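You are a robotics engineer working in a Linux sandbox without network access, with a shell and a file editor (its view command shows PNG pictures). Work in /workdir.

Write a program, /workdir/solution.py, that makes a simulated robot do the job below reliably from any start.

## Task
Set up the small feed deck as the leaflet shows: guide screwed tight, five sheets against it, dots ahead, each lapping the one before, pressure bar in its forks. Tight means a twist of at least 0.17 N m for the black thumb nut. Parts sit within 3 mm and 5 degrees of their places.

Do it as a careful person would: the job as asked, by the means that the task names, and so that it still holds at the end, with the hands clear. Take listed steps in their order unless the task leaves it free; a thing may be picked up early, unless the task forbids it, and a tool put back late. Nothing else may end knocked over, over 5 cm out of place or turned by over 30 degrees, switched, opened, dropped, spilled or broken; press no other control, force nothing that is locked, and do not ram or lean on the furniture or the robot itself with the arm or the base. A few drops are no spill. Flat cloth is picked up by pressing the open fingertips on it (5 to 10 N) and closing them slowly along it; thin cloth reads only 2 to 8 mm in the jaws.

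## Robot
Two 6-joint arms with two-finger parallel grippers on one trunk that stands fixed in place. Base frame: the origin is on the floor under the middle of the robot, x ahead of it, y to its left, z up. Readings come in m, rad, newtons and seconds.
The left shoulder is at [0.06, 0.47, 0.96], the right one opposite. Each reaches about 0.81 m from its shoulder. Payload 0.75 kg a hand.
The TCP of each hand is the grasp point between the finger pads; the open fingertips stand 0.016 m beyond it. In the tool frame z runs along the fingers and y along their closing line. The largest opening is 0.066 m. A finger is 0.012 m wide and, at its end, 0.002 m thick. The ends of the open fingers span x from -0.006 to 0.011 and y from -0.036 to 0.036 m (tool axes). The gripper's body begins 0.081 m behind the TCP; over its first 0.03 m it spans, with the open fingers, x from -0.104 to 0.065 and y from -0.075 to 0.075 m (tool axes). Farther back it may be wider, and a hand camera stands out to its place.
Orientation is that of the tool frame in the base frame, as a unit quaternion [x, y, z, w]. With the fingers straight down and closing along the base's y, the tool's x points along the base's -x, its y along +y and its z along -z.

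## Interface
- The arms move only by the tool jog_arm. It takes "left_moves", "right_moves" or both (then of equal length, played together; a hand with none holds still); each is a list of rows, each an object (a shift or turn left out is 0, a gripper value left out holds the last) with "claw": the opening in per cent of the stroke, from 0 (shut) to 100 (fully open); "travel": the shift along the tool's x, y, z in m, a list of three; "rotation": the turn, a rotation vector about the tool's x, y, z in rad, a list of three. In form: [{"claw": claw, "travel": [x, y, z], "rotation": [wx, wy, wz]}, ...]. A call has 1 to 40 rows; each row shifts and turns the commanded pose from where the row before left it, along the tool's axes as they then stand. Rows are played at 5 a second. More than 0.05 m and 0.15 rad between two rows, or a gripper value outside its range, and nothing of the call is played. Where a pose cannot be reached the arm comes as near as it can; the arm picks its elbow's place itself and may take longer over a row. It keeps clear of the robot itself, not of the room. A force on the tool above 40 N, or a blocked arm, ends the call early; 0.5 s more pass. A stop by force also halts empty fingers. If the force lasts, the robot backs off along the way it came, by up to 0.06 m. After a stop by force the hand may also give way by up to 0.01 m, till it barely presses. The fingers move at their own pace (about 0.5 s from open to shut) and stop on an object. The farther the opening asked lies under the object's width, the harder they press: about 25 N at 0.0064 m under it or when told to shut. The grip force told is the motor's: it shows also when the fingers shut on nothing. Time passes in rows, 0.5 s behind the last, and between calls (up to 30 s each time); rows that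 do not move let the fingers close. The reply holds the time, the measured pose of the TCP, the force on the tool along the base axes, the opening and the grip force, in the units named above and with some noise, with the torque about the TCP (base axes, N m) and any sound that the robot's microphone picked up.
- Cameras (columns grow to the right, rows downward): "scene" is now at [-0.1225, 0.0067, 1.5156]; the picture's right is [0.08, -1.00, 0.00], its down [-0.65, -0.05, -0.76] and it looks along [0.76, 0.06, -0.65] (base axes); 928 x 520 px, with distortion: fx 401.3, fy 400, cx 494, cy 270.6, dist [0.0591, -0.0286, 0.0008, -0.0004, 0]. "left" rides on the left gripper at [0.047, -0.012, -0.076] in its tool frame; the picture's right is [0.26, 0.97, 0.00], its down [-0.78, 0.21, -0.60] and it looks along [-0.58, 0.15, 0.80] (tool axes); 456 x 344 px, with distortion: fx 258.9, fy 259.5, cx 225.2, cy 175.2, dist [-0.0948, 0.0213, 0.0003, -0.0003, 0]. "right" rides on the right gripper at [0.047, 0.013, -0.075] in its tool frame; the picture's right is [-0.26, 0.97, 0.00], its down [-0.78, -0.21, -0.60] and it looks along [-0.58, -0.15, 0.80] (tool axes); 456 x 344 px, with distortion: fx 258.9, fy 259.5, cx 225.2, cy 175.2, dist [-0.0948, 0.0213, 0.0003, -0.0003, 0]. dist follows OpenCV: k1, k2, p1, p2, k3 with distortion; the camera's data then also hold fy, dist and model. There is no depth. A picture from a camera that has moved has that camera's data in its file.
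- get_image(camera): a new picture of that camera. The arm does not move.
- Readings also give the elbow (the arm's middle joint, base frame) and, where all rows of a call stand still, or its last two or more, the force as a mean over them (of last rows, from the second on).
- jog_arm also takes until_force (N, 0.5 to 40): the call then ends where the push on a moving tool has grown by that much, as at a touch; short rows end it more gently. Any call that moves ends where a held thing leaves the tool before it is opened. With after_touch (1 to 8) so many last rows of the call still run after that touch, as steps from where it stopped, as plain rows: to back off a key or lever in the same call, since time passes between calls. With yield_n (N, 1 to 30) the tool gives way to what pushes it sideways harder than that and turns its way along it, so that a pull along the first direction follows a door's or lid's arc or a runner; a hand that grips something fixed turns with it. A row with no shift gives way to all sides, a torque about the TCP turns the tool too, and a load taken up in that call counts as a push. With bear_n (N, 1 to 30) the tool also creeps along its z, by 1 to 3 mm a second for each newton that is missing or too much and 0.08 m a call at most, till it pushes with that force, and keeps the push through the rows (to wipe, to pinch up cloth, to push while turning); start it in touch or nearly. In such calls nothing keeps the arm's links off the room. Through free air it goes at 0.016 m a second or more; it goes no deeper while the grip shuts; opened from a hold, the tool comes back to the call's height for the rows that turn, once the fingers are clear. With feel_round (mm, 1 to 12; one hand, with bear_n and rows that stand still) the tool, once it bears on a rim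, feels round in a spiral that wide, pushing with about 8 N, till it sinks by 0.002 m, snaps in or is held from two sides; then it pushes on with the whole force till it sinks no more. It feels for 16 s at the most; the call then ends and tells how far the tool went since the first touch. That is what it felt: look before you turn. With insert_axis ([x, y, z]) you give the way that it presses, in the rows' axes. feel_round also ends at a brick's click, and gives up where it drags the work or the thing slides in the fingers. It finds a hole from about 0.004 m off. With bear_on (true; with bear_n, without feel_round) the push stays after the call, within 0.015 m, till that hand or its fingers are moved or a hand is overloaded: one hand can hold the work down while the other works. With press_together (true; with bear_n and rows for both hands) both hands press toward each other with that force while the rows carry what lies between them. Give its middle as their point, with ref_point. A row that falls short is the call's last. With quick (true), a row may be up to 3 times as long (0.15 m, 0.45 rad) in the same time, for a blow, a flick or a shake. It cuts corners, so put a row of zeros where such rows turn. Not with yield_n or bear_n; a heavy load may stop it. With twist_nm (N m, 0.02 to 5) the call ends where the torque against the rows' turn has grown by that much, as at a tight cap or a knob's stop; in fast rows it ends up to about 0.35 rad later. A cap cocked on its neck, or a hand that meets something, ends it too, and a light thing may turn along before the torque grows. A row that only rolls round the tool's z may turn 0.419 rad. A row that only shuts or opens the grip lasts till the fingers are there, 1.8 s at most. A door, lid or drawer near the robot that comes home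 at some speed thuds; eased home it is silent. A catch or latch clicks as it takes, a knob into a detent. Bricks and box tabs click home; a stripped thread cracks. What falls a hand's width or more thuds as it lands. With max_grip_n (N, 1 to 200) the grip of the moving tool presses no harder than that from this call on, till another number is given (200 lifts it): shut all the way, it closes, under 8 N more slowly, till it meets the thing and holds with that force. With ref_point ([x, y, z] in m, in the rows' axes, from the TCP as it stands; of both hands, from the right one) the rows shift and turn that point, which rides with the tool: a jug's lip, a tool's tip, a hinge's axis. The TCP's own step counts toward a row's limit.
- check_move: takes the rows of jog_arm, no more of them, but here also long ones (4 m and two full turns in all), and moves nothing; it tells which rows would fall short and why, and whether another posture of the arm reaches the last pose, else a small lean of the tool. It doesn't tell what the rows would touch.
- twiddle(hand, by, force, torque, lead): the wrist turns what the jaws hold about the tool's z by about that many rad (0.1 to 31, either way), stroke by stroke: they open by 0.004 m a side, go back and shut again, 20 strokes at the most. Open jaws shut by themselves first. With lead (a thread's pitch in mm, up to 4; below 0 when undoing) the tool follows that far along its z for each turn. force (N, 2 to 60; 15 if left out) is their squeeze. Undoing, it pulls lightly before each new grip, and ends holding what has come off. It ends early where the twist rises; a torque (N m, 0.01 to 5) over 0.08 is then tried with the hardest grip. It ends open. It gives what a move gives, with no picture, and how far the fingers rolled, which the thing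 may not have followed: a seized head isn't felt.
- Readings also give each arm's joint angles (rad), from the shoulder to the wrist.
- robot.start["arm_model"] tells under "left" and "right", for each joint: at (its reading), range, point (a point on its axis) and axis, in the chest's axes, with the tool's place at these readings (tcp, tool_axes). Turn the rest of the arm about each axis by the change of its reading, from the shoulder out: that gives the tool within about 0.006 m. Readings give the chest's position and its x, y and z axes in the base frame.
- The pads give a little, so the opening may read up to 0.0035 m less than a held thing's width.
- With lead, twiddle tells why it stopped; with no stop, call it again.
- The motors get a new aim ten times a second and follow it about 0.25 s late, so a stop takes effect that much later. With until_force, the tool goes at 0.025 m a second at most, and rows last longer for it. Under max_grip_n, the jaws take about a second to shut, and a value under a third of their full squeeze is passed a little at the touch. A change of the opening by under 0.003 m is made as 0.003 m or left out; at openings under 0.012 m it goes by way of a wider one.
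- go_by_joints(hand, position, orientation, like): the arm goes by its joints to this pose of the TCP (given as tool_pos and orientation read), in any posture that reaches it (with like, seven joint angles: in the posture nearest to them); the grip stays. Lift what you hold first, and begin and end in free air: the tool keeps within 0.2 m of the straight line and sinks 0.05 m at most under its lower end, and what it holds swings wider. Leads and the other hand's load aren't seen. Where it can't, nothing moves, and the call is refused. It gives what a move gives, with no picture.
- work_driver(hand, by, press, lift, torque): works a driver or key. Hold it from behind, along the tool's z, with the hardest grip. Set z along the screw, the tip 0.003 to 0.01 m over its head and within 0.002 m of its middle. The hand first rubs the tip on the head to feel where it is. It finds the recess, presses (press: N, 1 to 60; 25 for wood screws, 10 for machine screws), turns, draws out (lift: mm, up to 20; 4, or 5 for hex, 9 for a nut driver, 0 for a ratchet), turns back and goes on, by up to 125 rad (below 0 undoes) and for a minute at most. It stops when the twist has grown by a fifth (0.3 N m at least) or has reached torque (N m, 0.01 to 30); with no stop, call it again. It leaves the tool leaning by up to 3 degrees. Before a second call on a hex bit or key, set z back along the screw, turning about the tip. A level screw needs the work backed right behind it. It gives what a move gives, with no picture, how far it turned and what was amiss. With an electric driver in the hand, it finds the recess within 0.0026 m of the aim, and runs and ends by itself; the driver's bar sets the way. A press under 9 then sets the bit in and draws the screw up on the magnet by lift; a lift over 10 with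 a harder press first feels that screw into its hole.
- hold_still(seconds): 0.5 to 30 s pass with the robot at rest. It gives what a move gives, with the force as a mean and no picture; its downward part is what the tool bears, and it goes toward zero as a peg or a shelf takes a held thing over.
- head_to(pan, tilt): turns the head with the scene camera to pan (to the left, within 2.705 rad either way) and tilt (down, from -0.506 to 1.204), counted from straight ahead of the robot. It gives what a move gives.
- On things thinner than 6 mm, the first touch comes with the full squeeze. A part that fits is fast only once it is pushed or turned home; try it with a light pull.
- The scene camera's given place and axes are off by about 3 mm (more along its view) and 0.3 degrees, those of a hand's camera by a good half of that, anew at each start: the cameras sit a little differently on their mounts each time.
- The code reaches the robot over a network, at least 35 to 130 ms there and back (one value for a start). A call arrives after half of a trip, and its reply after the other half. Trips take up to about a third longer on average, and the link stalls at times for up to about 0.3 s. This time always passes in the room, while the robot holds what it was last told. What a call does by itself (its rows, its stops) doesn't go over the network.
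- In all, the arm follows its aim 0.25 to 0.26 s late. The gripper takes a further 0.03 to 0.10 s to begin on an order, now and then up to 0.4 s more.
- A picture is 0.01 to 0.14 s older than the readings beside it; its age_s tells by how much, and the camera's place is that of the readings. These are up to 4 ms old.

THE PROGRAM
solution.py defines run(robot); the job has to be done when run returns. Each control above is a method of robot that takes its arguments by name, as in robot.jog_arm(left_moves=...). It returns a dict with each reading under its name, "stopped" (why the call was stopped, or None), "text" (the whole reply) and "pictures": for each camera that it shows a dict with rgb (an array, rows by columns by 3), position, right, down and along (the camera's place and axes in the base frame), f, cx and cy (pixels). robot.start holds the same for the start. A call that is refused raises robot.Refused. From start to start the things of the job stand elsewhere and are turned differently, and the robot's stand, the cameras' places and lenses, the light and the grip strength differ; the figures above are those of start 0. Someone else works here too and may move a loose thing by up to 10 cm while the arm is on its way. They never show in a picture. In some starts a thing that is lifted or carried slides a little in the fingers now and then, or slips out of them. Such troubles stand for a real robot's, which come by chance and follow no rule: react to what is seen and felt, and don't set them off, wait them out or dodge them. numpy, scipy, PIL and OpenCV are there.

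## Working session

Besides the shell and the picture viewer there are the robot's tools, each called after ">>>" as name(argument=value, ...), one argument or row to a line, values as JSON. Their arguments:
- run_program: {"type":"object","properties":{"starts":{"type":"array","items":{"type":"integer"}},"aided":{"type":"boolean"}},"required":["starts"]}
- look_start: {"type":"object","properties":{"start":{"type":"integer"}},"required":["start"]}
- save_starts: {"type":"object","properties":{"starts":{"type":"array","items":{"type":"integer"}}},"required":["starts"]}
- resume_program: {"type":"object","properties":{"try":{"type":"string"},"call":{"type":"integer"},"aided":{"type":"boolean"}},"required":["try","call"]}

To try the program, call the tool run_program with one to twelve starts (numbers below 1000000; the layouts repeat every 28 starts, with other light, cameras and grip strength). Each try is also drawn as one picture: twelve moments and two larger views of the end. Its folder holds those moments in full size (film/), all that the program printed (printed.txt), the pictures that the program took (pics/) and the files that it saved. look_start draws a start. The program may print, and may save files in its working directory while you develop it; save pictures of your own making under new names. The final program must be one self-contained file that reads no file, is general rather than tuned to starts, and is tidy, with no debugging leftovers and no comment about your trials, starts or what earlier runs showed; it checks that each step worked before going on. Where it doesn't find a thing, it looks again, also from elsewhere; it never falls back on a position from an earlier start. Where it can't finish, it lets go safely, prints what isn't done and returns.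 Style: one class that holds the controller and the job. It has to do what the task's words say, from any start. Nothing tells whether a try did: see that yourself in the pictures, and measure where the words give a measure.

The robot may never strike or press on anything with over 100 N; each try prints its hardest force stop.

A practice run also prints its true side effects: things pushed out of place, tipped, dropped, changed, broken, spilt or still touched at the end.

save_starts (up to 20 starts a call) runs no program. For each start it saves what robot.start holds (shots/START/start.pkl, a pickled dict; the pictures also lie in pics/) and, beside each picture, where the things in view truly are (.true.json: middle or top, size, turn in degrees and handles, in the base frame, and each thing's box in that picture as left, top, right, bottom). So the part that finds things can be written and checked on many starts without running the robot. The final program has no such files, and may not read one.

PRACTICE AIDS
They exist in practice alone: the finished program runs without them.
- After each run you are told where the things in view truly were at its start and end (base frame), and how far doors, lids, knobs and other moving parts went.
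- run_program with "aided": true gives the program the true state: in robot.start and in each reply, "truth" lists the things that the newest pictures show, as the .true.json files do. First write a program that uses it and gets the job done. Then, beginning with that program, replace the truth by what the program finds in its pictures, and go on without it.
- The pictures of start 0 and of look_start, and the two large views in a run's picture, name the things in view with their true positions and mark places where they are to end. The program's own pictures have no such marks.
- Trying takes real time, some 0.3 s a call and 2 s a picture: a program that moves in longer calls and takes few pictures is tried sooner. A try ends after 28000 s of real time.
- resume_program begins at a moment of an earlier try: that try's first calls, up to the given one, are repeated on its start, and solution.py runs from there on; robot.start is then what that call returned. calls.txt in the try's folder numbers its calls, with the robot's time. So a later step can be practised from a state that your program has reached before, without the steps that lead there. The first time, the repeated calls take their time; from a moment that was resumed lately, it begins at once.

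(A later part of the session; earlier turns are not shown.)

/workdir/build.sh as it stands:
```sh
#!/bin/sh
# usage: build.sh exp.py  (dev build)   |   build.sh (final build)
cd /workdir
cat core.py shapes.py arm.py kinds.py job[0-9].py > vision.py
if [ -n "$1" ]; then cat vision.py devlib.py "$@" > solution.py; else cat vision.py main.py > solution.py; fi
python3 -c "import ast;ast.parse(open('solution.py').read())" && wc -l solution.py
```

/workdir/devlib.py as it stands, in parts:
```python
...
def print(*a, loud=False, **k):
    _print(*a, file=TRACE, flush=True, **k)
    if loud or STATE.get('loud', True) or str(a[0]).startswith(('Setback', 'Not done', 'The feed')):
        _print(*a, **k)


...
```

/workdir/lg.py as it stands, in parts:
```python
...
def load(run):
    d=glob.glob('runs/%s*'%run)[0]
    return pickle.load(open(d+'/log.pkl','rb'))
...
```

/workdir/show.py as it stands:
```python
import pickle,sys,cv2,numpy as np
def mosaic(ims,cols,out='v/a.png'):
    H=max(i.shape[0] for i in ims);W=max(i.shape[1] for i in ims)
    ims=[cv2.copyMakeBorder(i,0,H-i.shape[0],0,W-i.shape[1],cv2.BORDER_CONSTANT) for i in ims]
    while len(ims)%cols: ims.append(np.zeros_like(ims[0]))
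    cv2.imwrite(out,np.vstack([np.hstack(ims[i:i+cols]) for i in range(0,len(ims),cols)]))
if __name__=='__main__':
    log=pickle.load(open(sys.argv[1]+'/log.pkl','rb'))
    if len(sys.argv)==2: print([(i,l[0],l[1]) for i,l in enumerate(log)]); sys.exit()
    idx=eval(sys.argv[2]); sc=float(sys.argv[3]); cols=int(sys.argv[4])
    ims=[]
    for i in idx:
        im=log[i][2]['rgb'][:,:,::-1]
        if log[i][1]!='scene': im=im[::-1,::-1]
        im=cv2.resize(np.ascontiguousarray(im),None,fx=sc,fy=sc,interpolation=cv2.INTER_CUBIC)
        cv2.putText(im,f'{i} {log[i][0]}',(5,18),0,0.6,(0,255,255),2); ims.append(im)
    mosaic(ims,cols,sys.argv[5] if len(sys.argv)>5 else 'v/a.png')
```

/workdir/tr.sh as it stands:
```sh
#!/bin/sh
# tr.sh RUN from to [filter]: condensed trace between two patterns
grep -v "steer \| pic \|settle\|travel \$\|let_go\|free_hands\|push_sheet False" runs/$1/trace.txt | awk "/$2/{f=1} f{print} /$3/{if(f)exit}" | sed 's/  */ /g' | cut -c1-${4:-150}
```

>>> run_program(
  starts=[112,113,114,115,116,117,118,119,120,121,122,123],
)

```text
start 112: the program ran to its end; ended at 1236 s after 690 calls; force stops 0; side effects: none; picture: runs/050_start112/film.png
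truly, at the start (base frame, m): small feed deck middle [0.544, -0.093, 0.774], turned -88.0 degrees; aluminium guide middle [0.544, -0.288, 0.746], turned -88.0 degrees; small tag sheet middle [0.474, 0.095, 0.746], turned 4.0 degrees; small tag sheet middle [0.472, 0.179, 0.746], turned 1.0 degrees; small tag sheet middle [0.47, 0.263, 0.746], turned 3.0 degrees; small tag sheet middle [0.653, 0.158, 0.746], turned 0.0 degrees; small tag sheet middle [0.65, 0.242, 0.746], turned 3.0 degrees; pressure bar middle [0.578, -0.441, 0.758], turned 2.0 degrees; black thumb nut middle [0.507, -0.355, 0.743], turned -110.0 degrees; black thumb nut middle [0.601, -0.377, 0.743], turned 112.0 degrees; feed deck board middle [0.649, -0.09, 0.742], turned -88.0 degrees
truly, at the end (base frame, m): small feed deck middle [0.544, -0.093, 0.774], turned -88.0 degrees; aluminium guide middle [0.543, -0.015, 0.782], turned -88.0 degrees; small tag sheet middle [0.511, -0.124, 0.78], turned -88.0 degrees; small tag sheet middle [0.645, -0.119, 0.778], turned -89.0 degrees; small tag sheet middle [0.599, -0.12, 0.78], turned -88.0 degrees; small tag sheet middle [0.554, -0.122, 0.78], turned -88.0 degrees; small tag sheet middle [0.464, -0.126, 0.78], turned -89.0 degrees; pressure bar middle [0.651, -0.09, 0.802], turned -88.0 degrees; black thumb nut middle [0.463, -0.006, 0.782], turned -102.0 degrees; black thumb nut middle [0.588, -0.002, 0.782], turned 167.0 degrees; folded red t-shirt middle [0.531, -0.625, 0.761], turned -89.0 degrees; folded red t-shirt middle [0.53, -0.633, 0.74], turned -91.0 degrees
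Setback: the right hand does not get where it should.
done [12] 
calls 690 pictures 92 cpu 128 t 1235

start 113: the program ran to its end; ended at 1050 s after 511 calls; force stops 0; side effects: none; picture: runs/050_start113/film.png
truly, at the start (base frame, m): small feed deck middle [0.491, 0.003, 0.774], turned -89.0 degrees; aluminium guide middle [0.491, -0.192, 0.746], turned -89.0 degrees; small tag sheet middle [0.422, 0.191, 0.746], turned 3.0 degrees; small tag sheet middle [0.419, 0.275, 0.746], turned 0.0 degrees; small tag sheet middle [0.417, 0.359, 0.746], turned 2.0 degrees; small tag sheet middle [0.6, 0.254, 0.746], turned -1.0 degrees; small tag sheet middle [0.598, 0.338, 0.746], turned 2.0 degrees; pressure bar middle [0.525, -0.345, 0.758], turned 1.0 degrees; black thumb nut middle [0.565, -0.288, 0.743], turned 30.0 degrees; black thumb nut middle [0.633, -0.185, 0.743], turned -28.0 degrees; feed deck board middle [0.596, 0.005, 0.742], turned -89.0 degrees
truly, at the end (base frame, m): small feed deck middle [0.491, 0.003, 0.774], turned -89.0 degrees; aluminium guide middle [0.491, 0.082, 0.782], turned -88.0 degrees; small tag sheet middle [0.501, -0.027, 0.78], turned -89.0 degrees; small tag sheet middle [0.457, -0.028, 0.78], turned -89.0 degrees; small tag sheet middle [0.41, -0.029, 0.78], turned -89.0 degrees; small tag sheet middle [0.591, -0.024, 0.778], turned -89.0 degrees; small tag sheet middle [0.547, -0.026, 0.78], turned -88.0 degrees; pressure bar middle [0.598, 0.007, 0.802], turned -88.0 degrees; black thumb nut middle [0.411, 0.091, 0.782], turned 61.0 degrees; black thumb nut middle [0.536, 0.094, 0.782], turned -107.0 degrees; folded red t-shirt middle [0.481, -0.525, 0.761], turned -89.0 degrees;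 folded red t-shirt middle [0.48, -0.533, 0.74], turned -91.0 degrees
Setback: the sheet slipped out of the fingers.
done [12] 
calls 511 pictures 86 cpu 145 t 1050

start 114: the program ran to its end; ended at 1005 s after 486 calls; force stops 0; side effects: none; picture: runs/050_start114/film.png
truly, at the start (base frame, m): small feed deck middle [0.434, -0.05, 0.774], turned -90.0 degrees; aluminium guide middle [0.429, -0.245, 0.746], turned -90.0 degrees; small tag sheet middle [0.368, 0.14, 0.746], turned 2.0 degrees; small tag sheet middle [0.368, 0.224, 0.746], turned -1.0 degrees; small tag sheet middle [0.367, 0.308, 0.746], turned 1.0 degrees; small tag sheet middle [0.548, 0.198, 0.746], turned -2.0 degrees; small tag sheet middle [0.548, 0.282, 0.746], turned 1.0 degrees; pressure bar middle [0.46, -0.399, 0.758], turned 0.0 degrees; black thumb nut middle [0.419, -0.341, 0.743], turned -122.0 degrees; black thumb nut middle [0.588, -0.274, 0.743], turned 169.0 degrees; feed deck board middle [0.539, -0.05, 0.742], turned -90.0 degrees; feed deck leaflet middle [0.714, -0.049, 0.869], turned -90.0 degrees
truly, at the end (base frame, m): small feed deck middle [0.433, -0.05, 0.774], turned -90.0 degrees; aluminium guide middle [0.435, 0.029, 0.782], turned -89.0 degrees; small tag sheet middle [0.443, -0.079, 0.78], turned -90.0 degrees; small tag sheet middle [0.353, -0.08, 0.78], turned -90.0 degrees; small tag sheet middle [0.398, -0.08, 0.78], turned -90.0 degrees; small tag sheet middle [0.532, -0.079, 0.778], turned -90.0 degrees; small tag sheet middle [0.487, -0.08, 0.78], turned -90.0 degrees; pressure bar middle [0.54, -0.05, 0.802], turned -90.0 degrees; black thumb nut middle [0.355, 0.04, 0.782], turned -98.0 degrees; black thumb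 nut middle [0.48, 0.04, 0.782], turned 165.0 degrees; folded red t-shirt middle [0.431, -0.575, 0.761], turned -89.0 degrees; folded red t-shirt middle [0.43, -0.583, 0.74], turned -91.0 degrees
Setback: the left hand does not get where it should.
done [12] 
calls 486 pictures 75 cpu 119 t 1005

start 115: the program ran to its end; ended at 1245 s after 636 calls; force stops 0; side effects: none; picture: runs/050_start115/film.png
truly, at the start (base frame, m): small feed deck middle [0.527, -0.15, 0.774], turned -90.0 degrees; aluminium guide middle [0.522, -0.345, 0.746], turned -90.0 degrees; small tag sheet middle [0.462, 0.04, 0.746], turned 2.0 degrees; small tag sheet middle [0.462, 0.124, 0.746], turned -1.0 degrees; small tag sheet middle [0.462, 0.208, 0.746], turned 1.0 degrees; small tag sheet middle [0.642, 0.098, 0.746], turned -2.0 degrees; small tag sheet middle [0.642, 0.182, 0.746], turned 1.0 degrees; pressure bar middle [0.552, -0.499, 0.758], turned 0.0 degrees; black thumb nut middle [0.604, -0.41, 0.743], turned 167.0 degrees; black thumb nut middle [0.645, -0.42, 0.743], turned 179.0 degrees; feed deck board middle [0.632, -0.15, 0.742], turned -90.0 degrees
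truly, at the end (base frame, m): small feed deck middle [0.527, -0.15, 0.774], turned -90.0 degrees; aluminium guide middle [0.529, -0.071, 0.782], turned -90.0 degrees; small tag sheet middle [0.582, -0.179, 0.78], turned -90.0 degrees; small tag sheet middle [0.537, -0.179, 0.78], turned -90.0 degrees; small tag sheet middle [0.628, -0.179, 0.778], turned -90.0 degrees; small tag sheet middle [0.446, -0.18, 0.78], turned -90.0 degrees; small tag sheet middle [0.491, -0.179, 0.78], turned -90.0 degrees; pressure bar middle [0.634, -0.149, 0.802], turned -90.0 degrees; black thumb nut middle [0.574, -0.06, 0.782], turned -153.0 degrees; black thumb nut middle [0.449, -0.06, 0.782], turned 167.0 degrees; folded red t-shirt middle [0.531, -0.675, 0.761], turned -89.0 degrees; folded red t-shirt middle [0.53, -0.683, 0.74], turned -91.0 degrees
Setback: the nut is not where it should be.
Setback: the sheet was not between the fingers.
Setback: the sheet slipped out of the fingers.
done [12] 
calls 636 pictures 108 cpu 161 t 1245

start 116: the program ran to its end; ended at 1036 s after 498 calls; force stops 0; side effects: none; picture: runs/050_start116/film.png
truly, at the start (base frame, m): small feed deck middle [0.451, -0.153, 0.774], turned -90.0 degrees; aluminium guide middle [0.446, -0.348, 0.746], turned -90.0 degrees; small tag sheet middle [0.386, 0.037, 0.746], turned 2.0 degrees; small tag sheet middle [0.386, 0.121, 0.746], turned -1.0 degrees; small tag sheet middle [0.386, 0.205, 0.746], turned 1.0 degrees; small tag sheet middle [0.566, 0.095, 0.746], turned -2.0 degrees; small tag sheet middle [0.566, 0.179, 0.746], turned 1.0 degrees; pressure bar middle [0.476, -0.501, 0.758], turned 0.0 degrees; black thumb nut middle [0.292, -0.312, 0.743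], turned 115.0 degrees; black thumb nut middle [0.317, -0.462, 0.743], turned 52.0 degrees; feed deck board middle [0.556, -0.153, 0.742], turned -90.0 degrees; feed deck leaflet middle [0.732, -0.153, 0.869], turned -90.0 degrees
truly, at the end (base frame, m): small feed deck middle [0.451, -0.153, 0.774], turned -90.0 degrees; aluminium guide middle [0.454, -0.075, 0.782], turned -90.0 degrees; small tag sheet middle [0.416, -0.182, 0.78], turned -90.0 degrees; small tag sheet middle [0.507, -0.182, 0.78], turned -90.0 degrees; small tag sheet middle [0.552, -0.182, 0.778], turned -90.0 degrees; small tag sheet middle [0.372, -0.183, 0.78], turned -90.0 degrees; small tag sheet middle [0.461, -0.183, 0.78], turned -90.0 degrees; pressure bar middle [0.558, -0.152, 0.802], turned -90.0 degrees; black thumb nut middle [0.498, -0.063, 0.782], turned 139.0 degrees; black thumb nut middle [0.373, -0.063, 0.782], turned 45.0 degrees; folded red t-shirt middle [0.431, -0.675, 0.761], turned -89.0 degrees; folded red t-shirt middle [0.43, -0.683, 0.74], turned -91.0 degrees
done [12] 
calls 498 pictures 87 cpu 121 t 1036

start 117: the program ran to its end; ended at 936 s after 465 calls; force stops 0; side effects: none; picture: runs/050_start117/film.png
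truly, at the start (base frame, m): small feed deck middle [0.477, -0.043, 0.774], turned -90.0 degrees; aluminium guide middle [0.473, -0.238, 0.746], turned -90.0 degrees; small tag sheet middle [0.411, 0.147, 0.746], turned 2.0 degrees; small tag sheet middle [0.411, 0.231, 0.746], turned -1.0 degrees; small tag sheet middle [0.41, 0.315, 0.746], turned 1.0 degrees; small tag sheet middle [0.591, 0.206, 0.746], turned -2.0 degrees; small tag sheet middle [0.59, 0.29, 0.746], turned 1.0 degrees; pressure bar middle [0.504, -0.392, 0.758], turned 0.0 degrees; black thumb nut middle [0.559, -0.307, 0.743], turned -106.0 degrees; black thumb nut middle [0.342, -0.327, 0.743], turned -124.0 degrees; feed deck board middle [0.582, -0.042, 0.742], turned -90.0 degrees; feed deck leaflet middle [0.758, -0.041, 0.869], turned -90.0 degrees
truly, at the end (base frame, m): small feed deck middle [0.477, -0.043, 0.774], turned -90.0 degrees; aluminium guide middle [0.478, 0.036, 0.782], turned -89.0 degrees; small tag sheet middle [0.486, -0.072, 0.78], turned -90.0 degrees; small tag sheet middle [0.441, -0.072, 0.78], turned -89.0 degrees; small tag sheet middle [0.398, -0.073, 0.78], turned -90.0 degrees; small tag sheet middle [0.576, -0.071, 0.778], turned -90.0 degrees; small tag sheet middle [0.532, -0.073, 0.78], turned -90.0 degrees; pressure bar middle [0.584, -0.042, 0.802], turned -90.0 degrees; black thumb nut middle [0.523, 0.047, 0.782], turned -64.0 degrees; black thumb nut middle [0.398, 0.047, 0.782], turned -85.0 degrees; folded red t-shirt middle [0.481, -0.575, 0.761], turned -89.0 degrees; folded red t-shirt middle [0.48, -0.583, 0.74], turned -91.0 degrees
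done [12] 
calls 465 pictures 73 cpu 112 t 936

start 118: the program ran to its end; ended at 981 s after 463 calls; force stops 0; side effects: none; picture: runs/050_start118/film.png
truly, at the start (base frame, m): small feed deck middle [0.394, -0.141, 0.774], turned -90.0 degrees; aluminium guide middle [0.389, -0.336, 0.746], turned -90.0 degrees; small tag sheet middle [0.328, 0.048, 0.746], turned 2.0 degrees; small tag sheet middle [0.328, 0.132, 0.746], turned -1.0 degrees; small tag sheet middle [0.328, 0.216, 0.746], turned 1.0 degrees; small tag sheet middle [0.508, 0.107, 0.746], turned -2.0 degrees; small tag sheet middle [0.508, 0.191, 0.746], turned 1.0 degrees; pressure bar middle [0.42, -0.49, 0.758], turned 0.0 degrees; black thumb nut middle [0.252, -0.331, 0.743], turned 13.0 degrees; black thumb nut middle [0.495, -0.43, 0.743], turned -151.0 degrees; feed deck board middle [0.499, -0.141, 0.742], turned -90.0 degrees; feed deck leaflet middle [0.674, -0.141, 0.869], turned -90.0 degrees
truly, at the end (base frame, m): small feed deck middle [0.394, -0.141, 0.774], turned -90.0 degrees; aluminium guide middle [0.396, -0.062, 0.782], turned -90.0 degrees; small tag sheet middle [0.494, -0.171, 0.778], turned -90.0 degrees; small tag sheet middle [0.359, -0.171, 0.78], turned -90.0 degrees; small tag sheet middle [0.313, -0.173, 0.78], turned -90.0 degrees; small tag sheet middle [0.449, -0.171, 0.78], turned -90.0 degrees; small tag sheet middle [0.404, -0.17, 0.78], turned -90.0 degrees; pressure bar middle [0.5, -0.139, 0.802], turned -90.0 degrees; black thumb nut middle [0.315, -0.052, 0.782], turned -161.0 degrees; black thumb nut middle [0.44, -0.051, 0.782], turned 175.0 degrees; folded red t-shirt middle [0.381, -0.675, 0.761], turned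 -89.0 degrees; folded red t-shirt middle [0.38, -0.683, 0.74], turned -91.0 degrees
Setback: the guide is not where it should be.
Setback: the nut is no longer under the hand.
done [12] 
calls 463 pictures 83 cpu 128 t 981

start 119: the program ran to its end; ended at 1024 s after 509 calls; force stops 0; side effects: none; picture: runs/050_start119/film.png
truly, at the start (base frame, m): small feed deck middle [0.45, -0.098, 0.774], turned -90.0 degrees; aluminium guide middle [0.445, -0.293, 0.746], turned -90.0 degrees; small tag sheet middle [0.385, 0.091, 0.746], turned 2.0 degrees; small tag sheet middle [0.385, 0.175, 0.746], turned -1.0 degrees; small tag sheet middle [0.385, 0.259, 0.746], turned 1.0 degrees; small tag sheet middle [0.565, 0.15, 0.746], turned -2.0 degrees; small tag sheet middle [0.565, 0.234, 0.746], turned 1.0 degrees; pressure bar middle [0.476, -0.447, 0.758], turned 0.0 degrees; black thumb nut middle [0.36, -0.39, 0.743], turned 77.0 degrees; black thumb nut middle [0.601, -0.354, 0.743], turned 98.0 degrees; feed deck board middle [0.555, -0.098, 0.742], turned -90.0 degrees
truly, at the end (base frame, m): small feed deck middle [0.45, -0.098, 0.774], turned -90.0 degrees; aluminium guide middle [0.452, -0.02, 0.782], turned -90.0 degrees; small tag sheet middle [0.416, -0.128, 0.78], turned -90.0 degrees; small tag sheet middle [0.55, -0.128, 0.778], turned -90.0 degrees; small tag sheet middle [0.369, -0.129, 0.78], turned -90.0 degrees; small tag sheet middle [0.505, -0.128, 0.78], turned -90.0 degrees; small tag sheet middle [0.459, -0.128, 0.78], turned -90.0 degrees; pressure bar middle [0.557, -0.099, 0.802], turned -90.0 degrees; black thumb nut middle [0.372, -0.008, 0.782], turned -158.0 degrees; black thumb nut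 middle [0.497, -0.008, 0.782], turned 135.0 degrees; folded red t-shirt middle [0.431, -0.625, 0.761], turned -89.0 degrees; folded red t-shirt middle [0.43, -0.633, 0.74], turned -91.0 degrees
done [12] 
calls 509 pictures 77 cpu 116 t 1024

start 120: the program ran to its end; ended at 1014 s after 471 calls; force stops 0; side effects: none; picture: runs/050_start120/film.png
truly, at the start (base frame, m): small feed deck middle [0.402, 0.057, 0.774], turned -89.0 degrees; aluminium guide middle [0.401, -0.138, 0.746], turned -89.0 degrees; small tag sheet middle [0.334, 0.246, 0.746], turned 3.0 degrees; small tag sheet middle [0.332, 0.33, 0.746], turned 0.0 degrees; small tag sheet middle [0.33, 0.413, 0.746], turned 2.0 degrees; small tag sheet middle [0.512, 0.307, 0.746], turned -1.0 degrees; small tag sheet middle [0.511, 0.391, 0.746], turned 2.0 degrees; pressure bar middle [0.434, -0.291, 0.758], turned 1.0 degrees; black thumb nut middle [0.285, -0.264, 0.743], turned -90.0 degrees; black thumb nut middle [0.495, -0.201, 0.743], turned -26.0 degrees; feed deck board middle [0.507, 0.059, 0.742], turned -89.0 degrees; feed deck leaflet middle [0.683, 0.062, 0.869], turned -89.0 degrees
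truly, at the end (base frame, m): small feed deck middle [0.402, 0.057, 0.774], turned -89.0 degrees; aluminium guide middle [0.403, 0.136, 0.782], turned -89.0 degrees; small tag sheet middle [0.412, 0.026, 0.78], turned -89.0 degrees; small tag sheet middle [0.503, 0.029, 0.778], turned -89.0 degrees; small tag sheet middle [0.367, 0.027, 0.78], turned -89.0 degrees; small tag sheet middle [0.457, 0.03, 0.78], turned -89.0 degrees; small tag sheet middle [0.323, 0.027, 0.78], turned -89.0 degrees; pressure bar middle [0.509, 0.059, 0.802], turned -89.0 degrees; black thumb nut middle [0.322, 0.146, 0.782], turned -139.0 degrees; black thumb nut middle [0.447, 0.148, 0.782], turned -45.0 degrees; folded red t-shirt middle [0.381, -0.475, 0.761], turned -89.0 degrees; folded red t-shirt middle [0.38, -0.483, 0.74], turned -91.0 degrees
done [12] 
calls 471 pictures 82 cpu 110 t 1014

start 121: the program ran to its end; ended at 1003 s after 373 calls; force stops 0; side effects: none; picture: runs/050_start121/film.png
truly, at the start (base frame, m): small feed deck middle [0.385, -0.095, 0.774], turned -89.0 degrees; aluminium guide middle [0.385, -0.29, 0.746], turned -89.0 degrees; small tag sheet middle [0.315, 0.093, 0.746], turned 3.0 degrees; small tag sheet middle [0.313, 0.177, 0.746], turned 0.0 degrees; small tag sheet middle [0.31, 0.261, 0.746], turned 2.0 degrees; small tag sheet middle [0.493, 0.156, 0.746], turned -1.0 degrees; small tag sheet middle [0.491, 0.24, 0.746], turned 2.0 degrees; pressure bar middle [0.418, -0.443, 0.758], turned 1.0 degrees; black thumb nut middle [0.409, -0.384, 0.743], turned 37.0 degrees; black thumb nut middle [0.247, -0.295, 0.743], turned 6.0 degrees; feed deck board middle [0.489, -0.092, 0.742], turned -89.0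 degrees; feed deck leaflet middle [0.665, -0.088, 0.869], turned -89.0 degrees
truly, at the end (base frame, m): small feed deck middle [0.384, -0.095, 0.774], turned -89.0 degrees; aluminium guide middle [0.384, -0.016, 0.782], turned -88.0 degrees; small tag sheet middle [0.314, 0.119, 0.744], turned 2.0 degrees; small tag sheet middle [0.312, 0.177, 0.746], turned 0.0 degrees; small tag sheet middle [0.31, 0.261, 0.746], turned 2.0 degrees; small tag sheet middle [0.493, 0.156, 0.746], turned -1.0 degrees; small tag sheet middle [0.491, 0.24, 0.746], turned 2.0 degrees; pressure bar middle [0.418, -0.443, 0.758], turned 1.0 degrees; black thumb nut middle [0.429, -0.004, 0.782], turned 35.0 degrees; black thumb nut middle [0.304, -0.007, 0.782], turned -165.0 degrees; folded red t-shirt middle [0.381, -0.625, 0.761], turned -89.0 degrees; folded red t-shirt middle [0.38, -0.633, 0.74], turned -91.0 degrees
Setback: the nut is no longer under the hand.
Setback: the nut is not where it should be.
Setback: the nut is not where it should be.
Setback: the nut is not where it should be.
Setback: the nut is not where it should be.
Setback: the nut is not where it should be.
Setback: the nut is no longer under the hand.
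Setback: the sheet was not between the fingers.
Setback: no hand can take the sheet to its place.
Setback: no hand can take the sheet to its place.
Setback: no hand can take the sheet to its place.
Setback: no hand can take the sheet to its place.
Setback: no hand can take the sheet to its place.
Setback: no hand can take the sheet to its place.
done [5] 
calls 373 pictures 82 cpu 201 t 1003

start 122: the program ran to its end; ended at 1060 s after 481 calls; force stops 0; side effects: none; picture: runs/050_start122/film.png
truly, at the start (base frame, m): small feed deck middle [0.377, -0.1, 0.774], turned -90.0 degrees; aluminium guide middle [0.372, -0.295, 0.746], turned -90.0 degrees; small tag sheet middle [0.312, 0.09, 0.746], turned 2.0 degrees; small tag sheet middle [0.312, 0.174, 0.746], turned -1.0 degrees; small tag sheet middle [0.312, 0.258, 0.746], turned 1.0 degrees; small tag sheet middle [0.492, 0.148, 0.746], turned -2.0 degrees; small tag sheet middle [0.492, 0.232, 0.746], turned 1.0 degrees; pressure bar middle [0.402, -0.449, 0.758], turned 0.0 degrees; black thumb nut middle [0.233, -0.258, 0.743], turned 98.0 degrees; black thumb nut middle [0.512, -0.304, 0.743], turned -109.0 degrees; feed deck board middle [0.482, -0.1, 0.742], turned -90.0 degrees; feed deck leaflet middle [0.658, -0.1, 0.869], turned -90.0 degrees
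truly, at the end (base frame, m): small feed deck middle [0.377, -0.1, 0.774], turned -90.0 degrees; aluminium guide middle [0.38, -0.021, 0.782], turned -90.0 degrees; small tag sheet middle [0.476, -0.129, 0.778], turned -90.0 degrees; small tag sheet middle [0.295, -0.128, 0.78], turned -90.0 degrees; small tag sheet middle [0.342, -0.13, 0.78], turned -89.0 degrees; small tag sheet middle [0.432, -0.13, 0.78], turned -90.0 degrees; small tag sheet middle [0.386, -0.129, 0.78], turned -90.0 degrees; pressure bar middle [0.484, -0.098, 0.802], turned -90.0 degrees; black thumb nut middle [0.299, -0.01, 0.782], turned 124.0 degrees; black thumb nut middle [0.424, -0.01, 0.782], turned -130.0 degrees; folded red t-shirt middle [0.381, -0.625, 0.761], turned -89.0 degrees; folded red t-shirt middle [0.38, -0.633, 0.74], turned -91.0 degrees
Setback: the sheet slipped out of the fingers.
done [12] 
calls 481 pictures 81 cpu 119 t 1060

start 123: the program ran to its end; ended at 1233 s after 619 calls; force stops 0; side effects: none; picture: runs/050_start123/film.png
truly, at the start (base frame, m): small feed deck middle [0.447, -0.047, 0.774], turned -90.0 degrees; aluminium guide middle [0.442, -0.242, 0.746], turned -90.0 degrees; small tag sheet middle [0.383, 0.143, 0.746], turned 2.0 degrees; small tag sheet middle [0.383, 0.227, 0.746], turned -1.0 degrees; small tag sheet middle [0.383, 0.311, 0.746], turned 1.0 degrees; small tag sheet middle [0.563, 0.201, 0.746], turned -2.0 degrees; small tag sheet middle [0.563, 0.285, 0.746], turned 1.0 degrees; pressure bar middle [0.472, -0.396, 0.758], turned 0.0 degrees; black thumb nut middle [0.29, -0.227, 0.743], turned 148.0 degrees; black thumb nut middle [0.539, -0.34, 0.743], turned 134.0 degrees; feed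 deck board middle [0.552, -0.047, 0.742], turned -90.0 degrees; feed deck leaflet middle [0.728, -0.047, 0.869], turned -90.0 degrees
truly, at the end (base frame, m): small feed deck middle [0.447, -0.047, 0.774], turned -90.0 degrees; aluminium guide middle [0.449, 0.032, 0.782], turned -90.0 degrees; small tag sheet middle [0.457, -0.076, 0.78], turned -90.0 degrees; small tag sheet middle [0.412, -0.076, 0.78], turned -90.0 degrees; small tag sheet middle [0.367, -0.076, 0.78], turned -90.0 degrees; small tag sheet middle [0.546, -0.075, 0.778], turned -90.0 degrees; small tag sheet middle [0.503, -0.076, 0.78], turned -90.0 degrees; pressure bar middle [0.554, -0.046, 0.802], turned -90.0 degrees; black thumb nut middle [0.37, 0.043, 0.782], turned -175.0 degrees; black thumb nut middle [0.495, 0.043, 0.782], turned -136.0 degrees; folded red t-shirt middle [0.431, -0.575, 0.761], turned -89.0 degrees; folded red t-shirt middle [0.43, -0.583, 0.74], turned -91.0 degrees
Setback: the nut slipped out of the fingers.
Setback: the nut slipped out of the fingers.
Setback: the sheet slipped out of the fingers.
Setback: the sheet slipped out of the fingers.
Setback: the sheet does not lie at its place.
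done [12] 
calls 619 pictures 111 cpu 211 t 1232
```

```bash
cd /workdir; ls runs/050_start121 | head -30; ./tr.sh 050_start121 "step 4" "NEVER" 160 | head -120
```

```text
calls.txt
ck_1.pkl
ck_2.pkl
ck_3.pkl
ck_4.pkl
ck_5.pkl
ck_6.pkl
film
film.png
log.pkl
pics
printed.txt
solution.py
trace.txt
#### step 4 the near nut on its stud
 [157-157] lies_at False nut [-141.66 -196.45 0. 0.03 0.02 0. ]
 [157-157] plan right cost 0.5 staged False grip [ 5.52 0. 20.25 -0. -165. -0. ] end [-77.6 90. 55. 0. 0. 0. ]
 [159-159] recognise True nut [-141.81 -196.48 0.31 -0.03 -0.04 -0. ]
 [157-161] pick raised the nut is no longer under the hand
Setback: the nut is no longer under the hand.
 [170-170] recognise True nut [-142.08 -196.21 -0.02 -0.11 0.03 0. ]
 [166-170] search None nut [-142.08 -196.21 -0.02 -0.11 0.03 0. ]
 [170-170] lies_at False nut [-142.08 -196.21 -0.02 -0.11 0.03 0. ]
 [170-170] plan right cost 2.5 staged False grip [ 5.52 0. 20.25 -0. -165. -0. ] end [-77.6 90. 55. 0. 0. 0. ]
 [172-172] recognise False nut [-142.08 -196.21 -0.02 -0.11 0.03 0. ]
 [170-172] pick raised the nut is not where it should be
Setback: the nut is not where it should be.
 [181-181] recognise True nut [-142.07 -196.05 -0.01 -0.12 0.03 0. ]
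 [177-181] search None nut [-142.07 -196.05 -0.01 -0.12 0.03 0. ]
 [181-181] lies_at False nut [-142.07 -196.05 -0.01 -0.12 0.03 0. ]
 [181-181] plan right cost 2.5 staged False grip [ 5.52 0. 20.25 -0. -165. -0. ] end [-77.6 90. 55. 0. 0. 0. ]
 [183-183] recognise False nut [-142.07 -196.05 -0.01 -0.12 0.03 0. ]
 [181-183] pick raised the nut is not where it should be
Setback: the nut is not where it should be.
 [192-192] recognise True nut [-142.02 -196.2 0.02 -0.11 0.05 0. ]
 [188-192] search None nut [-142.02 -196.2 0.02 -0.11 0.05 0. ]
 [192-192] lies_at False nut [-142.02 -196.2 0.02 -0.11 0.05 0. ]
 [192-192] plan right cost 2.5 staged False grip [ 5.52 0. 20.25 -0. -165. -0. ] end [-77.6 90. 55. 0. 0. 0. ]
 [194-194] recognise False nut [-142.02 -196.2 0.02 -0.11 0.05 0. ]
 [192-194] pick raised the nut is not where it should be
Setback: the nut is not where it should be.
 [203-203] recognise True nut [-141.89 -196.08 0.01 -0.14 0.1 -0. ]
 [199-203] search None nut [-141.89 -196.08 0.01 -0.14 0.1 -0. ]
 [203-203] lies_at False nut [-141.89 -196.08 0.01 -0.14 0.1 -0. ]
 [203-203] plan right cost 2.5 staged False grip [ 5.52 0. 20.25 -0. -165. -0. ] end [-77.6 90. 55. 0. 0. 0. ]
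 [205-205] recognise False nut [-141.89 -196.08 0.01 -0.14 0.1 -0. ]
 [203-205] pick raised the nut is not where it should be
Setback: the nut is not where it should be.
 [214-214] recognise True nut [-142. -196.06 -0.01 -0.09 0.05 -0. ]
 [210-214] search None nut [-142. -196.06 -0.01 -0.09 0.05 -0. ]
 [214-214] lies_at False nut [-142. -196.06 -0.01 -0.09 0.05 -0. ]
 [214-214] plan right cost 2.5 staged False grip [ 5.52 0. 20.25 -0. -165. -0. ] end [-77.6 90. 55. 0. 0. 0. ]
 [216-216] recognise False nut [-142. -196.06 -0.01 -0.09 0.05 -0. ]
 [214-216] pick raised the nut is not where it should be
Setback: the nut is not where it should be.
 [225-225] recognise True nut [-141.83 -195.84 -0.01 -0.12 0.06 -0. ]
 [221-225] search None nut [-141.83 -195.84 -0.01 -0.12 0.06 -0. ]
 [225-225] lies_at False nut [-141.83 -195.84 -0.01 -0.12 0.06 -0. ]
 [225-225] plan right cost 2.5 staged False grip [ 5.52 0. 20.25 -0. -165. -0. ] end [-77.6 90. 55. 0. 0. 0. ]
 [227-227] recognise True nut [-142.11 -196.41 0.29 -0.03 -0.03 0. ]
 [225-230] pick raised the nut is no longer under the hand
Setback: the nut is no longer under the hand.
 [239-239] recognise True nut [-141.92 -195.96 0. -0.1 0.06 0. ]
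 [235-239] search None nut [-141.92 -195.96 0. -0.1 0.06 0. ]
 [239-239] lies_at False nut [-141.92 -195.96 0. -0.1 0.06 0. ]
 [239-239] plan right cost 2.8 staged False grip [ -1.93 0. 21.85 0. 152. 0. ] end [-77.6 90. 55. 0. 0. 0. ]
 [241-241] recognise True nut [-143.69 -193.67 -0.3 -0.34 -0.24 0.01]
 [239-248] pick 
 [249-250] check_hold None held [-80.57 87.99 81.44 -0.97 0.53 0.11] w 23.4 F [-1.8, -7.0, 1.0]
 [251-252] check_hold None held [-79.73 89.47 66.55 -0.14 0.21 0.27] w 23.4 F [0.1, 2.2, 3.1]
 [252-257] lower True held [-77.55 90.68 58.49 0.08 -0.08 0.72] w 23.4 F [0.5, -2.1, 1.0]
 [259] jog_arm stopped: stopped in row 5 (right hand): it sank and bears again, or is held from two sides; the commanded pose is now the measured one
 [265-265] recognise True nut [-77.13 89.91 45.87 -0.03 0.07 -0. ]
 [261-265] lies_at True nut [-77.13 89.91 45.87 -0.03 0.07 -0. ]
== checkpoint 5 at call 265, t 601
#### step 5 the near nut tight
 [265-265] plan_strokes left pitch 0 from 57 to -189
 [274-275] stroke turns 0.68 0.1 [] w 23.4 miss [-1.63 -0.95 -0.93] F [3.8, -9.1, 0.6] T [0.04, 0.11, 0.1]
 [278-279] stroke turns 1.37 0.11 [] w 23.4 miss [-1.51 -1.07 -1.5 ] F [4.2, -5.9, 0.7] T [0.06, 0.1, 0.11]
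 [281-282] stroke turns 2.05 0.13 [] w 23.4 miss [-1.36 -0.86 -1.5 ] F [2.8, -6.4, 0.1] T [0.1, 0.09, 0.13]
 [284-285] stroke turns 2.74 0.13 [] w 23.4 miss [-2.24 -0.68 -1.98] F [2.5, -5.1, 0.1] T [-0.1, 0.01, 0.13]
 [288-289] stroke turns 3.42 0.05 [] w 23.4 miss [-0.21 -1.14 -0.95] F [4.7, -10.3, -3.2] T [0.21, 0.01, 0.05]
 [291-292] stroke turns 4.10 0.12 [] w 23.8 miss [ 0.29 -0.95 -0.37] F [4.3, -8.2, 0.1] T [0.11, 0.06, 0.12]
 [294-295] stroke turns 4.79 0.08 [] w 23.8 miss [-0.45 -0.76 0.04] F [3.6, -3.9, -2.9] T [-0.16, 0.05, 0.08]
 [297-298] stroke turns 5.47 0.12 [] w 23.4 miss [-1.39 -0.77 0.44] F [4.9, -9.0, -0.3] T [0.28, 0.02, 0.12]
 [301] jog_arm stopped: stopped in row 33 (left hand): the torque grew by the amount asked; the commanded pose is now the measured one
 [300-301] stroke turns 6.12 None [] w 23.1 miss [-0.41 -1.01 0.44] F [-0.8, 1.4, -0.9] T [-0.03, -0.06, -0.21]
 [303-304] stroke turns 6.12 0.28 [] w 23.4 miss [ 0.77 -0.14 -1.19] F [0.7, 0.1, -7.5] T [-0.11, -0.22, 0.28]
 [304-305] stroke turns 6.13 0.4 [] w 23.4 miss [ 0.78 -0.19 -1.19] F [5.5, -10.2, -5.0] T [0.19, -0.05, 0.4]
 [305-306] stroke turns 6.14 0.45 [] w 23.4 miss [ 0.79 -0.14 -1.19] F [4.0, -6.3, -7.8] T [-0.13, -0.1, 0.45]
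 [312-312] recognise True nut [-77.47 90.1 39.9 0.1 0.22 -43.9 ]
 [308-312] lies_at True nut [-77.47 90.1 39.9 0.1 0.22 -43.9 ]
== checkpoint 6 at call 312, t 813
#### step 6 sheet 1
 [312-312] lies_at False sheet [-63.86 189.7 9.39 0.03 -0.11 1.91]
 [312-312] plan right cost 2.1 staged False grip [ -1.89 0. 15.71 0. 158. 0. ] end [ 99.89 -29.8 47.82 7.85 -7.85 -89.75]
 [315-315] recognise True sheet [-65.04 190.41 10.66 0.12 -0.03 1.95]
 [312-326] pick raised the sheet was not between the fingers
Setback: the sheet was not between the fingers.
 [335-335] recognise True sheet [-63.82 215.29 6.73 -15.71 -0.1 0.77]
 [331-335] search None sheet [-63.82 215.29 6.73 -15.71 -0.1 0.77]
 [335-335] lies_at False sheet [-63.82 215.29 6.73 -15.71 -0.1 0.77]
 [335-335] plan inf
Setback: no hand can take the sheet to its place.
 [342-342] recognise True sheet [-64.03 215.38 6.76 -15.71 -0.14 0.74]
 [338-342] search None sheet [-64.03 215.38 6.76 -15.71 -0.14 0.74]
 [342-342] lies_at False sheet [-64.03 215.38 6.76 -15.71 -0.14 0.74]
 [342-342] plan inf
Setback: no hand can take the sheet to its place.
 [349-349] recognise True sheet [-64.02 215.39 6.76 -15.72 -0.15 0.77]
 [345-349] search None sheet [-64.02 215.39 6.76 -15.72 -0.15 0.77]
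 [349-349] lies_at False sheet [-64.02 215.39 6.76 -15.72 -0.15 0.77]
 [349-349] plan inf
Setback: no hand can take the sheet to its place.
 [356-356] recognise True sheet [-64.04 215.35 6.74 -15.71 -0.13 0.8 ]
 [352-356] search None sheet [-64.04 215.35 6.74 -15.71 -0.13 0.8 ]
 [356-356] lies_at False sheet [-64.04 215.35 6.74 -15.71 -0.13 0.8 ]
 [356-356] plan inf
Setback: no hand can take the sheet to its place.
 [363-363] recognise True sheet [-64.02 215.36 6.77 -15.72 -0.16 0.78]
 [359-363] search None sheet [-64.02 215.36 6.77 -15.72 -0.16 0.78]
 [363-363] lies_at False sheet [-64.02 215.36 6.77 -15.72 -0.16 0.78]
 [363-363] plan inf
Setback: no hand can take the sheet to its place.
 [370-370] recognise True sheet [-63.93 215.35 6.75 -15.72 -0.13 0.74]
 [366-370] search None sheet [-63.93 215.35 6.75 -15.72 -0.13 0.74]
 [370-370] lies_at False sheet [-63.93 215.35 6.75 -15.72 -0.13 0.74]
 [370-370] plan inf
Setback: no hand can take the sheet to its place.
 sheet None [115.49 331.24 8.87 0.14 0.06 1.09]
 sheet None [-64.01 273.55 9.28 0.14 -0.1 -1.07]
 sheet None [115.93 247.53 8.68 0.07 0.11 -2.12]
 sheet None [-63.64 357.5 8.63 0.11 -0.04 0.76]
 bar None [ 26.03 -347.5 21.5 -0. -0.04 -1.43]
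```

```bash
cd /workdir; python3 nts.py 050 | cut -c1-120; for s in 112 113 114 115 116 117 118 119 120 121 122 123; do grep -c CLIP runs/050_start$s/trace.txt; done | tr '\n' ' '
```

```text
050_start112 grip r33 | l48 idle 0.09~0.02 @6.10:s 0.25 0.21 0.18 0.28 0.37 0.4 | r18 idle 0.09~0.03 @6.03:s 0.23 0.16 0
050_start113 grip l24 r24 | l10 idle 0.07~0.01 @6.19:s 0.24 0.25 0.35 0.3 0.22 0.25 0.19 0.21 | l0 idle 0.05~0.02 @6.13:
050_start114 grip r32 | l10 idle 0.11~0.02 @6.03:s 0.44 0.37 0.33 0.31 0.27 0.19 0.18 | l0 idle 0.09~0.02 @6.14:s 0.29 0
050_start115 grip r23 | r37 idle 0.10~0.02 @6.09:0.15 0.28 s 0.32 0.38 0.39 | r0 idle 0.09~0.02 @6.10:s 0.29 0.25 0.2 0.
050_start116 grip r33 | r10 idle 0.09~0.03 @5.97:s 0.26 0.31 0.34 0.35 0.41 0.45 | r0 idle 0.07~0.01 @6.03:0.19 s 0.3 0.
050_start117 grip r32 | l18 idle 0.10~0.02 @5.90:s 0.35 0.31 0.28 0.22 0.2 0.23 0.32 0.39 | l0 idle 0.09~0.02 @6.06:s 0.
050_start118 grip r34 | r0 idle 0.10~0.02 @6.07:s 0.21 0.22 0.35 0.39 0.42 | l0 idle 0.09~0.02 @6.14:s 0.45 0.45
050_start119 grip r34 | r25 idle 0.08~0.02 @5.90:s 0.43 0.55 | l0 idle 0.11~0.03 @6.68:s 0.32 0.35 0.34 0.33 0.29 0.19 0
050_start120 grip l33 r33 | l0 idle 0.12~0.02 @6.08:s 0.27 0.37 0.34 0.37 0.37 0.32 0.28 0.3 | l0 idle 0.10~0.03 @6.04:s
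050_start121 grip r33 | r0 idle 0.10~0.01 @6.13:s 0.26 0.32 0.33 0.39 0.41 | l0 idle 0.11~0.03 @6.12:s 0.28 0.4 0.45
050_start122 grip r22 | r0 idle 0.10~0.01 @6.29:s 0.26 0.18 0.24 0.26 0.28 0.26 0.27 0.29 0.34 0.27 0.19 0.17 0.21 0.28 
050_start123 grip r21 | l10 idle 0.12~0.03 @6.02:0.15 s 0.31 0.35 0.33 0.29 0.27 0.26 0.23 0.2 | l0 idle 0.10~0.02 @6.10
0 0 0 0 0 0 1 0 1 0 0 0 
```

```bash
cd /workdir; awk '/step 6/{f=1} f{print} /Setback/{if(f)exit}' runs/050_start121/trace.txt | cut -c1-170; sed -n 320,328p runs/050_start121/calls.txt | cut -c1-200; cat lg.py
```

```text
#### step 6 sheet 1
  [312-312] lies_at False sheet [-63.86 189.7    9.39   0.03  -0.11   1.91]
  [312-312] push_sheet False sheet [-63.86 189.7    9.39   0.03  -0.11   1.91]
  [312-312] plan right cost 2.1 staged False grip [ -1.89   0.    15.71   0.   158.     0.  ] end [ 99.89 -29.8   47.82   7.85  -7.85 -89.75]
         steer 313 want [-1341,-881,400,6,473,-241] miss [-1,-12,-2,5,11,-7] lead [0,-23,-9,2,2,-1] way [-1,1,-1,1,1,-1] reach 402
         steer 314 want [1530,1420,-1116,-397,-404,1583] miss [-5,11,-1,4,0,0] lead [-4,-13,-11,0,-1,-3] way [1,1,1,-1,-1,1] reach 577
  [312-314] travel 
      pic 60 right fit DECK share 0.61 n 277 step [ 0.7 -0.6 -0.2 -0.1 -0.  -0.1]
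      pic 60 right fit SHEET share 1.00 n 369 step [-1.2  0.7  1.3  0.1  0.1  0. ]
      pic 60 right fit SHEET share 1.00 n 369 step [-1.2  0.7  1.3  0.1  0.1  0. ]
      pic 60 right fit SHEET share 0.56 n 206 step [-0.7 -0.1  0.1  0.4 -0.3  0.1]
      pic 60 right fit SHEET share 0.75 n 371 step [-0.5 -0.   0.1  0.9  0.4 -0. ]
      pic 60 right fit SHEET share 0.95 n 229 step [-0.6  0.   0.7  1.4  0.5 -0.1]
      pic 60 right fit SHEET share 0.94 n 347 step [-0.4  0.   0.8 -0.  -0.4  0.2]
  [315-315] recognise True sheet [-65.04 190.41  10.66   0.12  -0.03   1.95]
         steer 316 want [-19,63,-42,-6,-36,-10] miss [-5,8,-6,0,3,-5] lead [0,-22,-10,-3,-1,-2] way [-1,1,-1,-1,-1,-1] reach 582
         steer 317 want [5,-3,-3,0,4,0] miss [-1,3,-3,-2,5,-1] lead [4,-28,-5,-4,-3,2] way [1,-1,-1,0,1,0] reach 583
  [316-317] settle True [ 1.18 -1.03 -1.06 -0.59 -0.07  0.06]
      pic 61 right fit SHEET share 0.97 n 301 step [-0.   0.2 -0.1 -0.  -0.1  0.1]
         steer 319 want [2,20,10,-7,-36,19] miss [0,2,0,3,5,-1] lead [5,-31,-3,-4,-7,2] way [1,1,1,-1,-1,1] reach 580
      pic 62 right fit SHEET share 0.96 n 309 step [ 0.4 -0.2 -0.2 -0.  -0.  -0. ]
         steer 321 want [0,3,1,-5,-12,0] miss [1,0,-5,-2,0,1] lead [5,-32,-3,-6,-11,3] way [0,1,1,-1,-1,0] reach 580
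         steer 322 want [0,3,-1,0,7,0] miss [-1,1,-5,1,4,-1] lead [5,-32,1,-5,-11,3] way [0,1,-1,0,1,0] reach 581
         steer 323 want [0,0,3,0,-3,0] miss [0,4,12,-1,-16,1] lead [5,-32,5,-5,-14,3] way [0,0,1,0,-1,0] reach 580
         steer 324 want [0,-4,-12,0,17,0] miss [0,1,10,-6,-6,6] lead [5,-32,-5,-5,-6,3] way [0,-1,-1,0,1,0] reach 582
         steer 325 want [0,-3,-5,4,1,0] miss [0,0,0,0,-5,-1] lead [5,-33,-13,-3,-1,3] way [0,-1,-1,1,0,0] reach 582
  [320-325] settle True [ 0.26  0.89 -0.06  0.27 -0.16  0.02]
  [312-326] pick raised the sheet was not between the fingers
Setback: the sheet was not between the fingers.
320 833.1 s get_image
321 834.0 s jog_arm
322 834.8 s jog_arm
323 835.5 s jog_arm
324 836.3 s jog_arm
325 837.1 s jog_arm
326 841.9 s jog_arm
327 842.9 s jog_arm
328 845.3 s jog_arm
"""python3 lg.py RUN "[idx]" scale cols [nofit]: mosaic of logged pictures with fits"""
import pickle,sys,cv2,numpy as np,glob
from show import mosaic
def load(run):
    d=glob.glob('runs/%s*'%run)[0]
    return pickle.load(open(d+'/log.pkl','rb'))
def render(e,sc,fits=True,txt=''):
    im=cv2.resize(np.ascontiguousarray(e['picture']['rgb'][:,:,::-1]),None,fx=sc,fy=sc,interpolation=cv2.INTER_CUBIC)
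    if fits:
        for f in e['fits']:
            for u,g in zip(f['px'],f['good']):
                cv2.circle(im,tuple(int(a*16) for a in (u+0.5)*sc-0.5),12,(0,255,0) if g else (0,0,255),-1,cv2.LINE_AA,4)
    if e['cam']!='scene': im=np.ascontiguousarray(im[::-1,::-1])
    cv2.putText(im,txt,(5,18),0,0.6,(0,255,255),2)
    return im
if __name__=='__main__':
    log=load(sys.argv[1])
    if len(sys.argv)==2: print([(i,l['call'],l['cam'][0],''.join(f['name'][0] for f in l['fits'])) for i,l in enumerate(log)]); sys.exit()
    idx=eval(sys.argv[2]); sc=float(sys.argv[3]); cols=int(sys.argv[4])
    mosaic([render(log[i],sc if log[i]['cam']!='scene' or len(idx)==1 else sc/2,len(sys.argv)<6,'%d c%d %s'%(i%len(log),log[i]['call'],log[i]['cam'])) for i in idx],cols)
```

```bash
cd /workdir; python3 lg.py 050_start121 "[60,61,62,64]" 1.2 2 nofit; python3 - <<'E'
import pickle
L=pickle.load(open('/workdir/runs/050_start121/log.pkl','rb'))
for i in range(60,66):
    e=L[i]; print(i,e['call'],e['cam'],e['last']['time_s'],e['last']['right_gripper_width'],e['last']['right_wrist_force'])
E
awk '/step 6/{f=1} f&&/Setback/{g=1} g{print; n++; if(n>12)exit}' runs/050_start121/trace.txt | cut -c1-150
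```

```text
60 315 right 828.1 0.0661 [0.5, 0.0, 1.5]
61 318 right 831.4 0.0661 [0.5, -1.8, -1.8]
62 320 right 833.0 0.0661 [-2.1, -7.1, 1.8]
63 331 scene 852.2 0.0658 [-2.2, 1.7, -2.9]
64 333 scene 857.0 0.0658 [-2.7, 2.0, -2.0]
65 335 left 866.7 0.0658 [-0.8, 0.9, -0.4]
Setback: the sheet was not between the fingers.
         steer 328 want [0,-77,-18,14,87,-39] miss [0,0,-11,4,0,-1] lead [5,-33,-13,-3,0,3] way [0,-1,-1,1,1,-1] reach 585
  [326-328] let_go 
  [326-328] free_hands 
         steer 329 want [-1511,-1436,1196,391,379,-1558] miss [11,-23,13,-8,-6,6] lead [5,-33,-4,-7,0,4] way [-1,1,-1,1,1,-1] reach 395
      pic 63 scene fit DECK share 0.89 n 1280 step [-0.3 -0.  -0.  -0.   0.  -0. ]
      pic 63 scene fit DECK share 0.89 n 1279 step [ 1.6  2.4  0.  -0.   0.   1.4]
      pic 63 scene fit DECK share 0.63 n 912 step [-6.3  1.5  0.  -0.   0.   1.4]
      pic 63 scene fit DECK share 0.73 n 1065 step [-10.6  -2.8   0.   -0.    0.    1.4]
      pic 64 scene fit SHEET share 0.14 n 92 step [ 2.3  4.2 -0.2 -0.3  0.5  5.5]
      pic 64 scene fit SHEET share 0.46 n 225 step [-2.5 -1.2 -0.3 -0.1 -0.1  0.1]
      pic 64 scene fit SHEET share 0.84 n 531 step [ 1.3  1.4 -1.4 -0.4  0.6 -0.9]
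      pic 64 scene fit SHEET share 0.77 n 365 step [ 1.2 -0.3 -1.1 -0.2  0.3  2.7]
```

View /workdir/v/a.png

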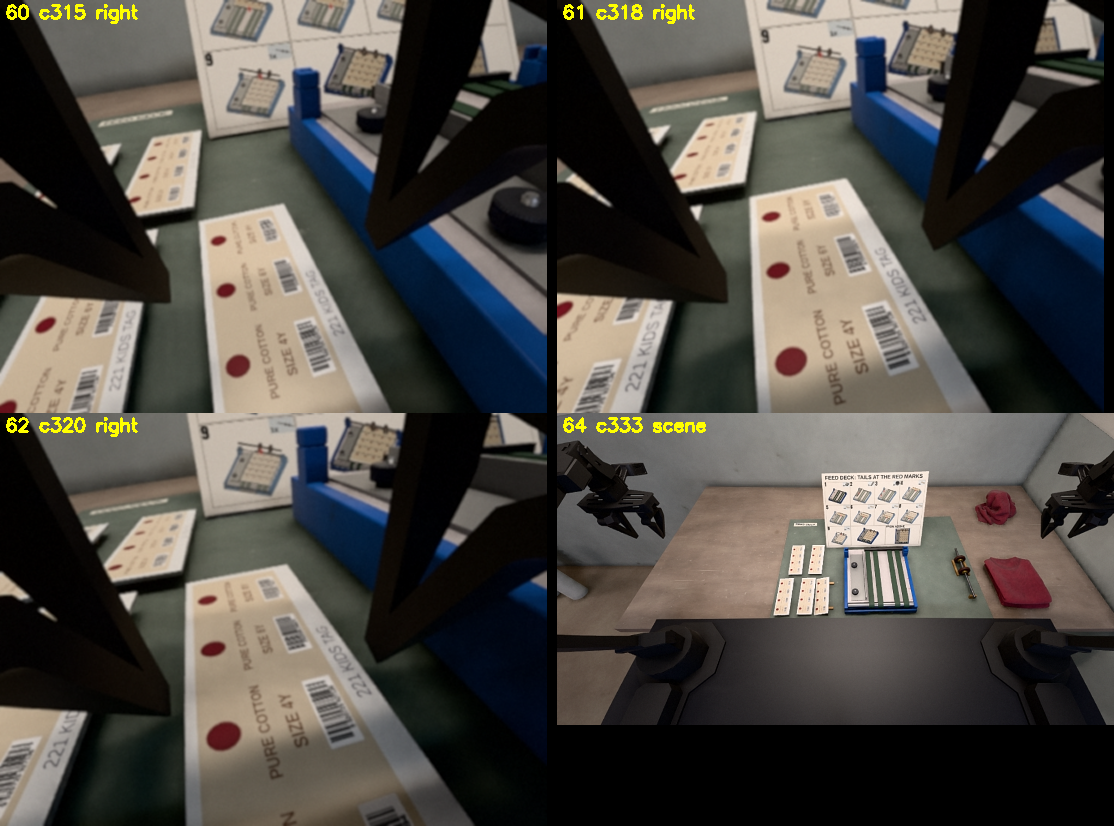

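```bash
cd /workdir; cat > e23.py <<'E'


def dev_run(robot):
    def show(tag, r):
        T = [t for t in (r.get('truth') or robot.truth or []) if 'sheet' in t['name']]
        T.sort(key=lambda t: np.linalg.norm(np.array(t['centre'][:2]) - [0.315, 0.093]))
        print(tag, r['right_tool_pos'], r['right_orientation'], r['right_gripper_width'], r['right_gripper_force'], r['right_wrist_force'], [(t['centre'], t['yaw'], t['tilt']) for t in T[:1]], loud=True)
    show('start', robot.start)
    robot.get_image(camera='right')
    for w in (58, 52, 46, 30):
        show('w%d' % w, robot.jog_arm(right_moves=[{'claw': w / 0.66}], max_grip_n=8))
        robot.get_image(camera='right')
E
./build.sh e23.py
```

```text
1932 solution.py
```

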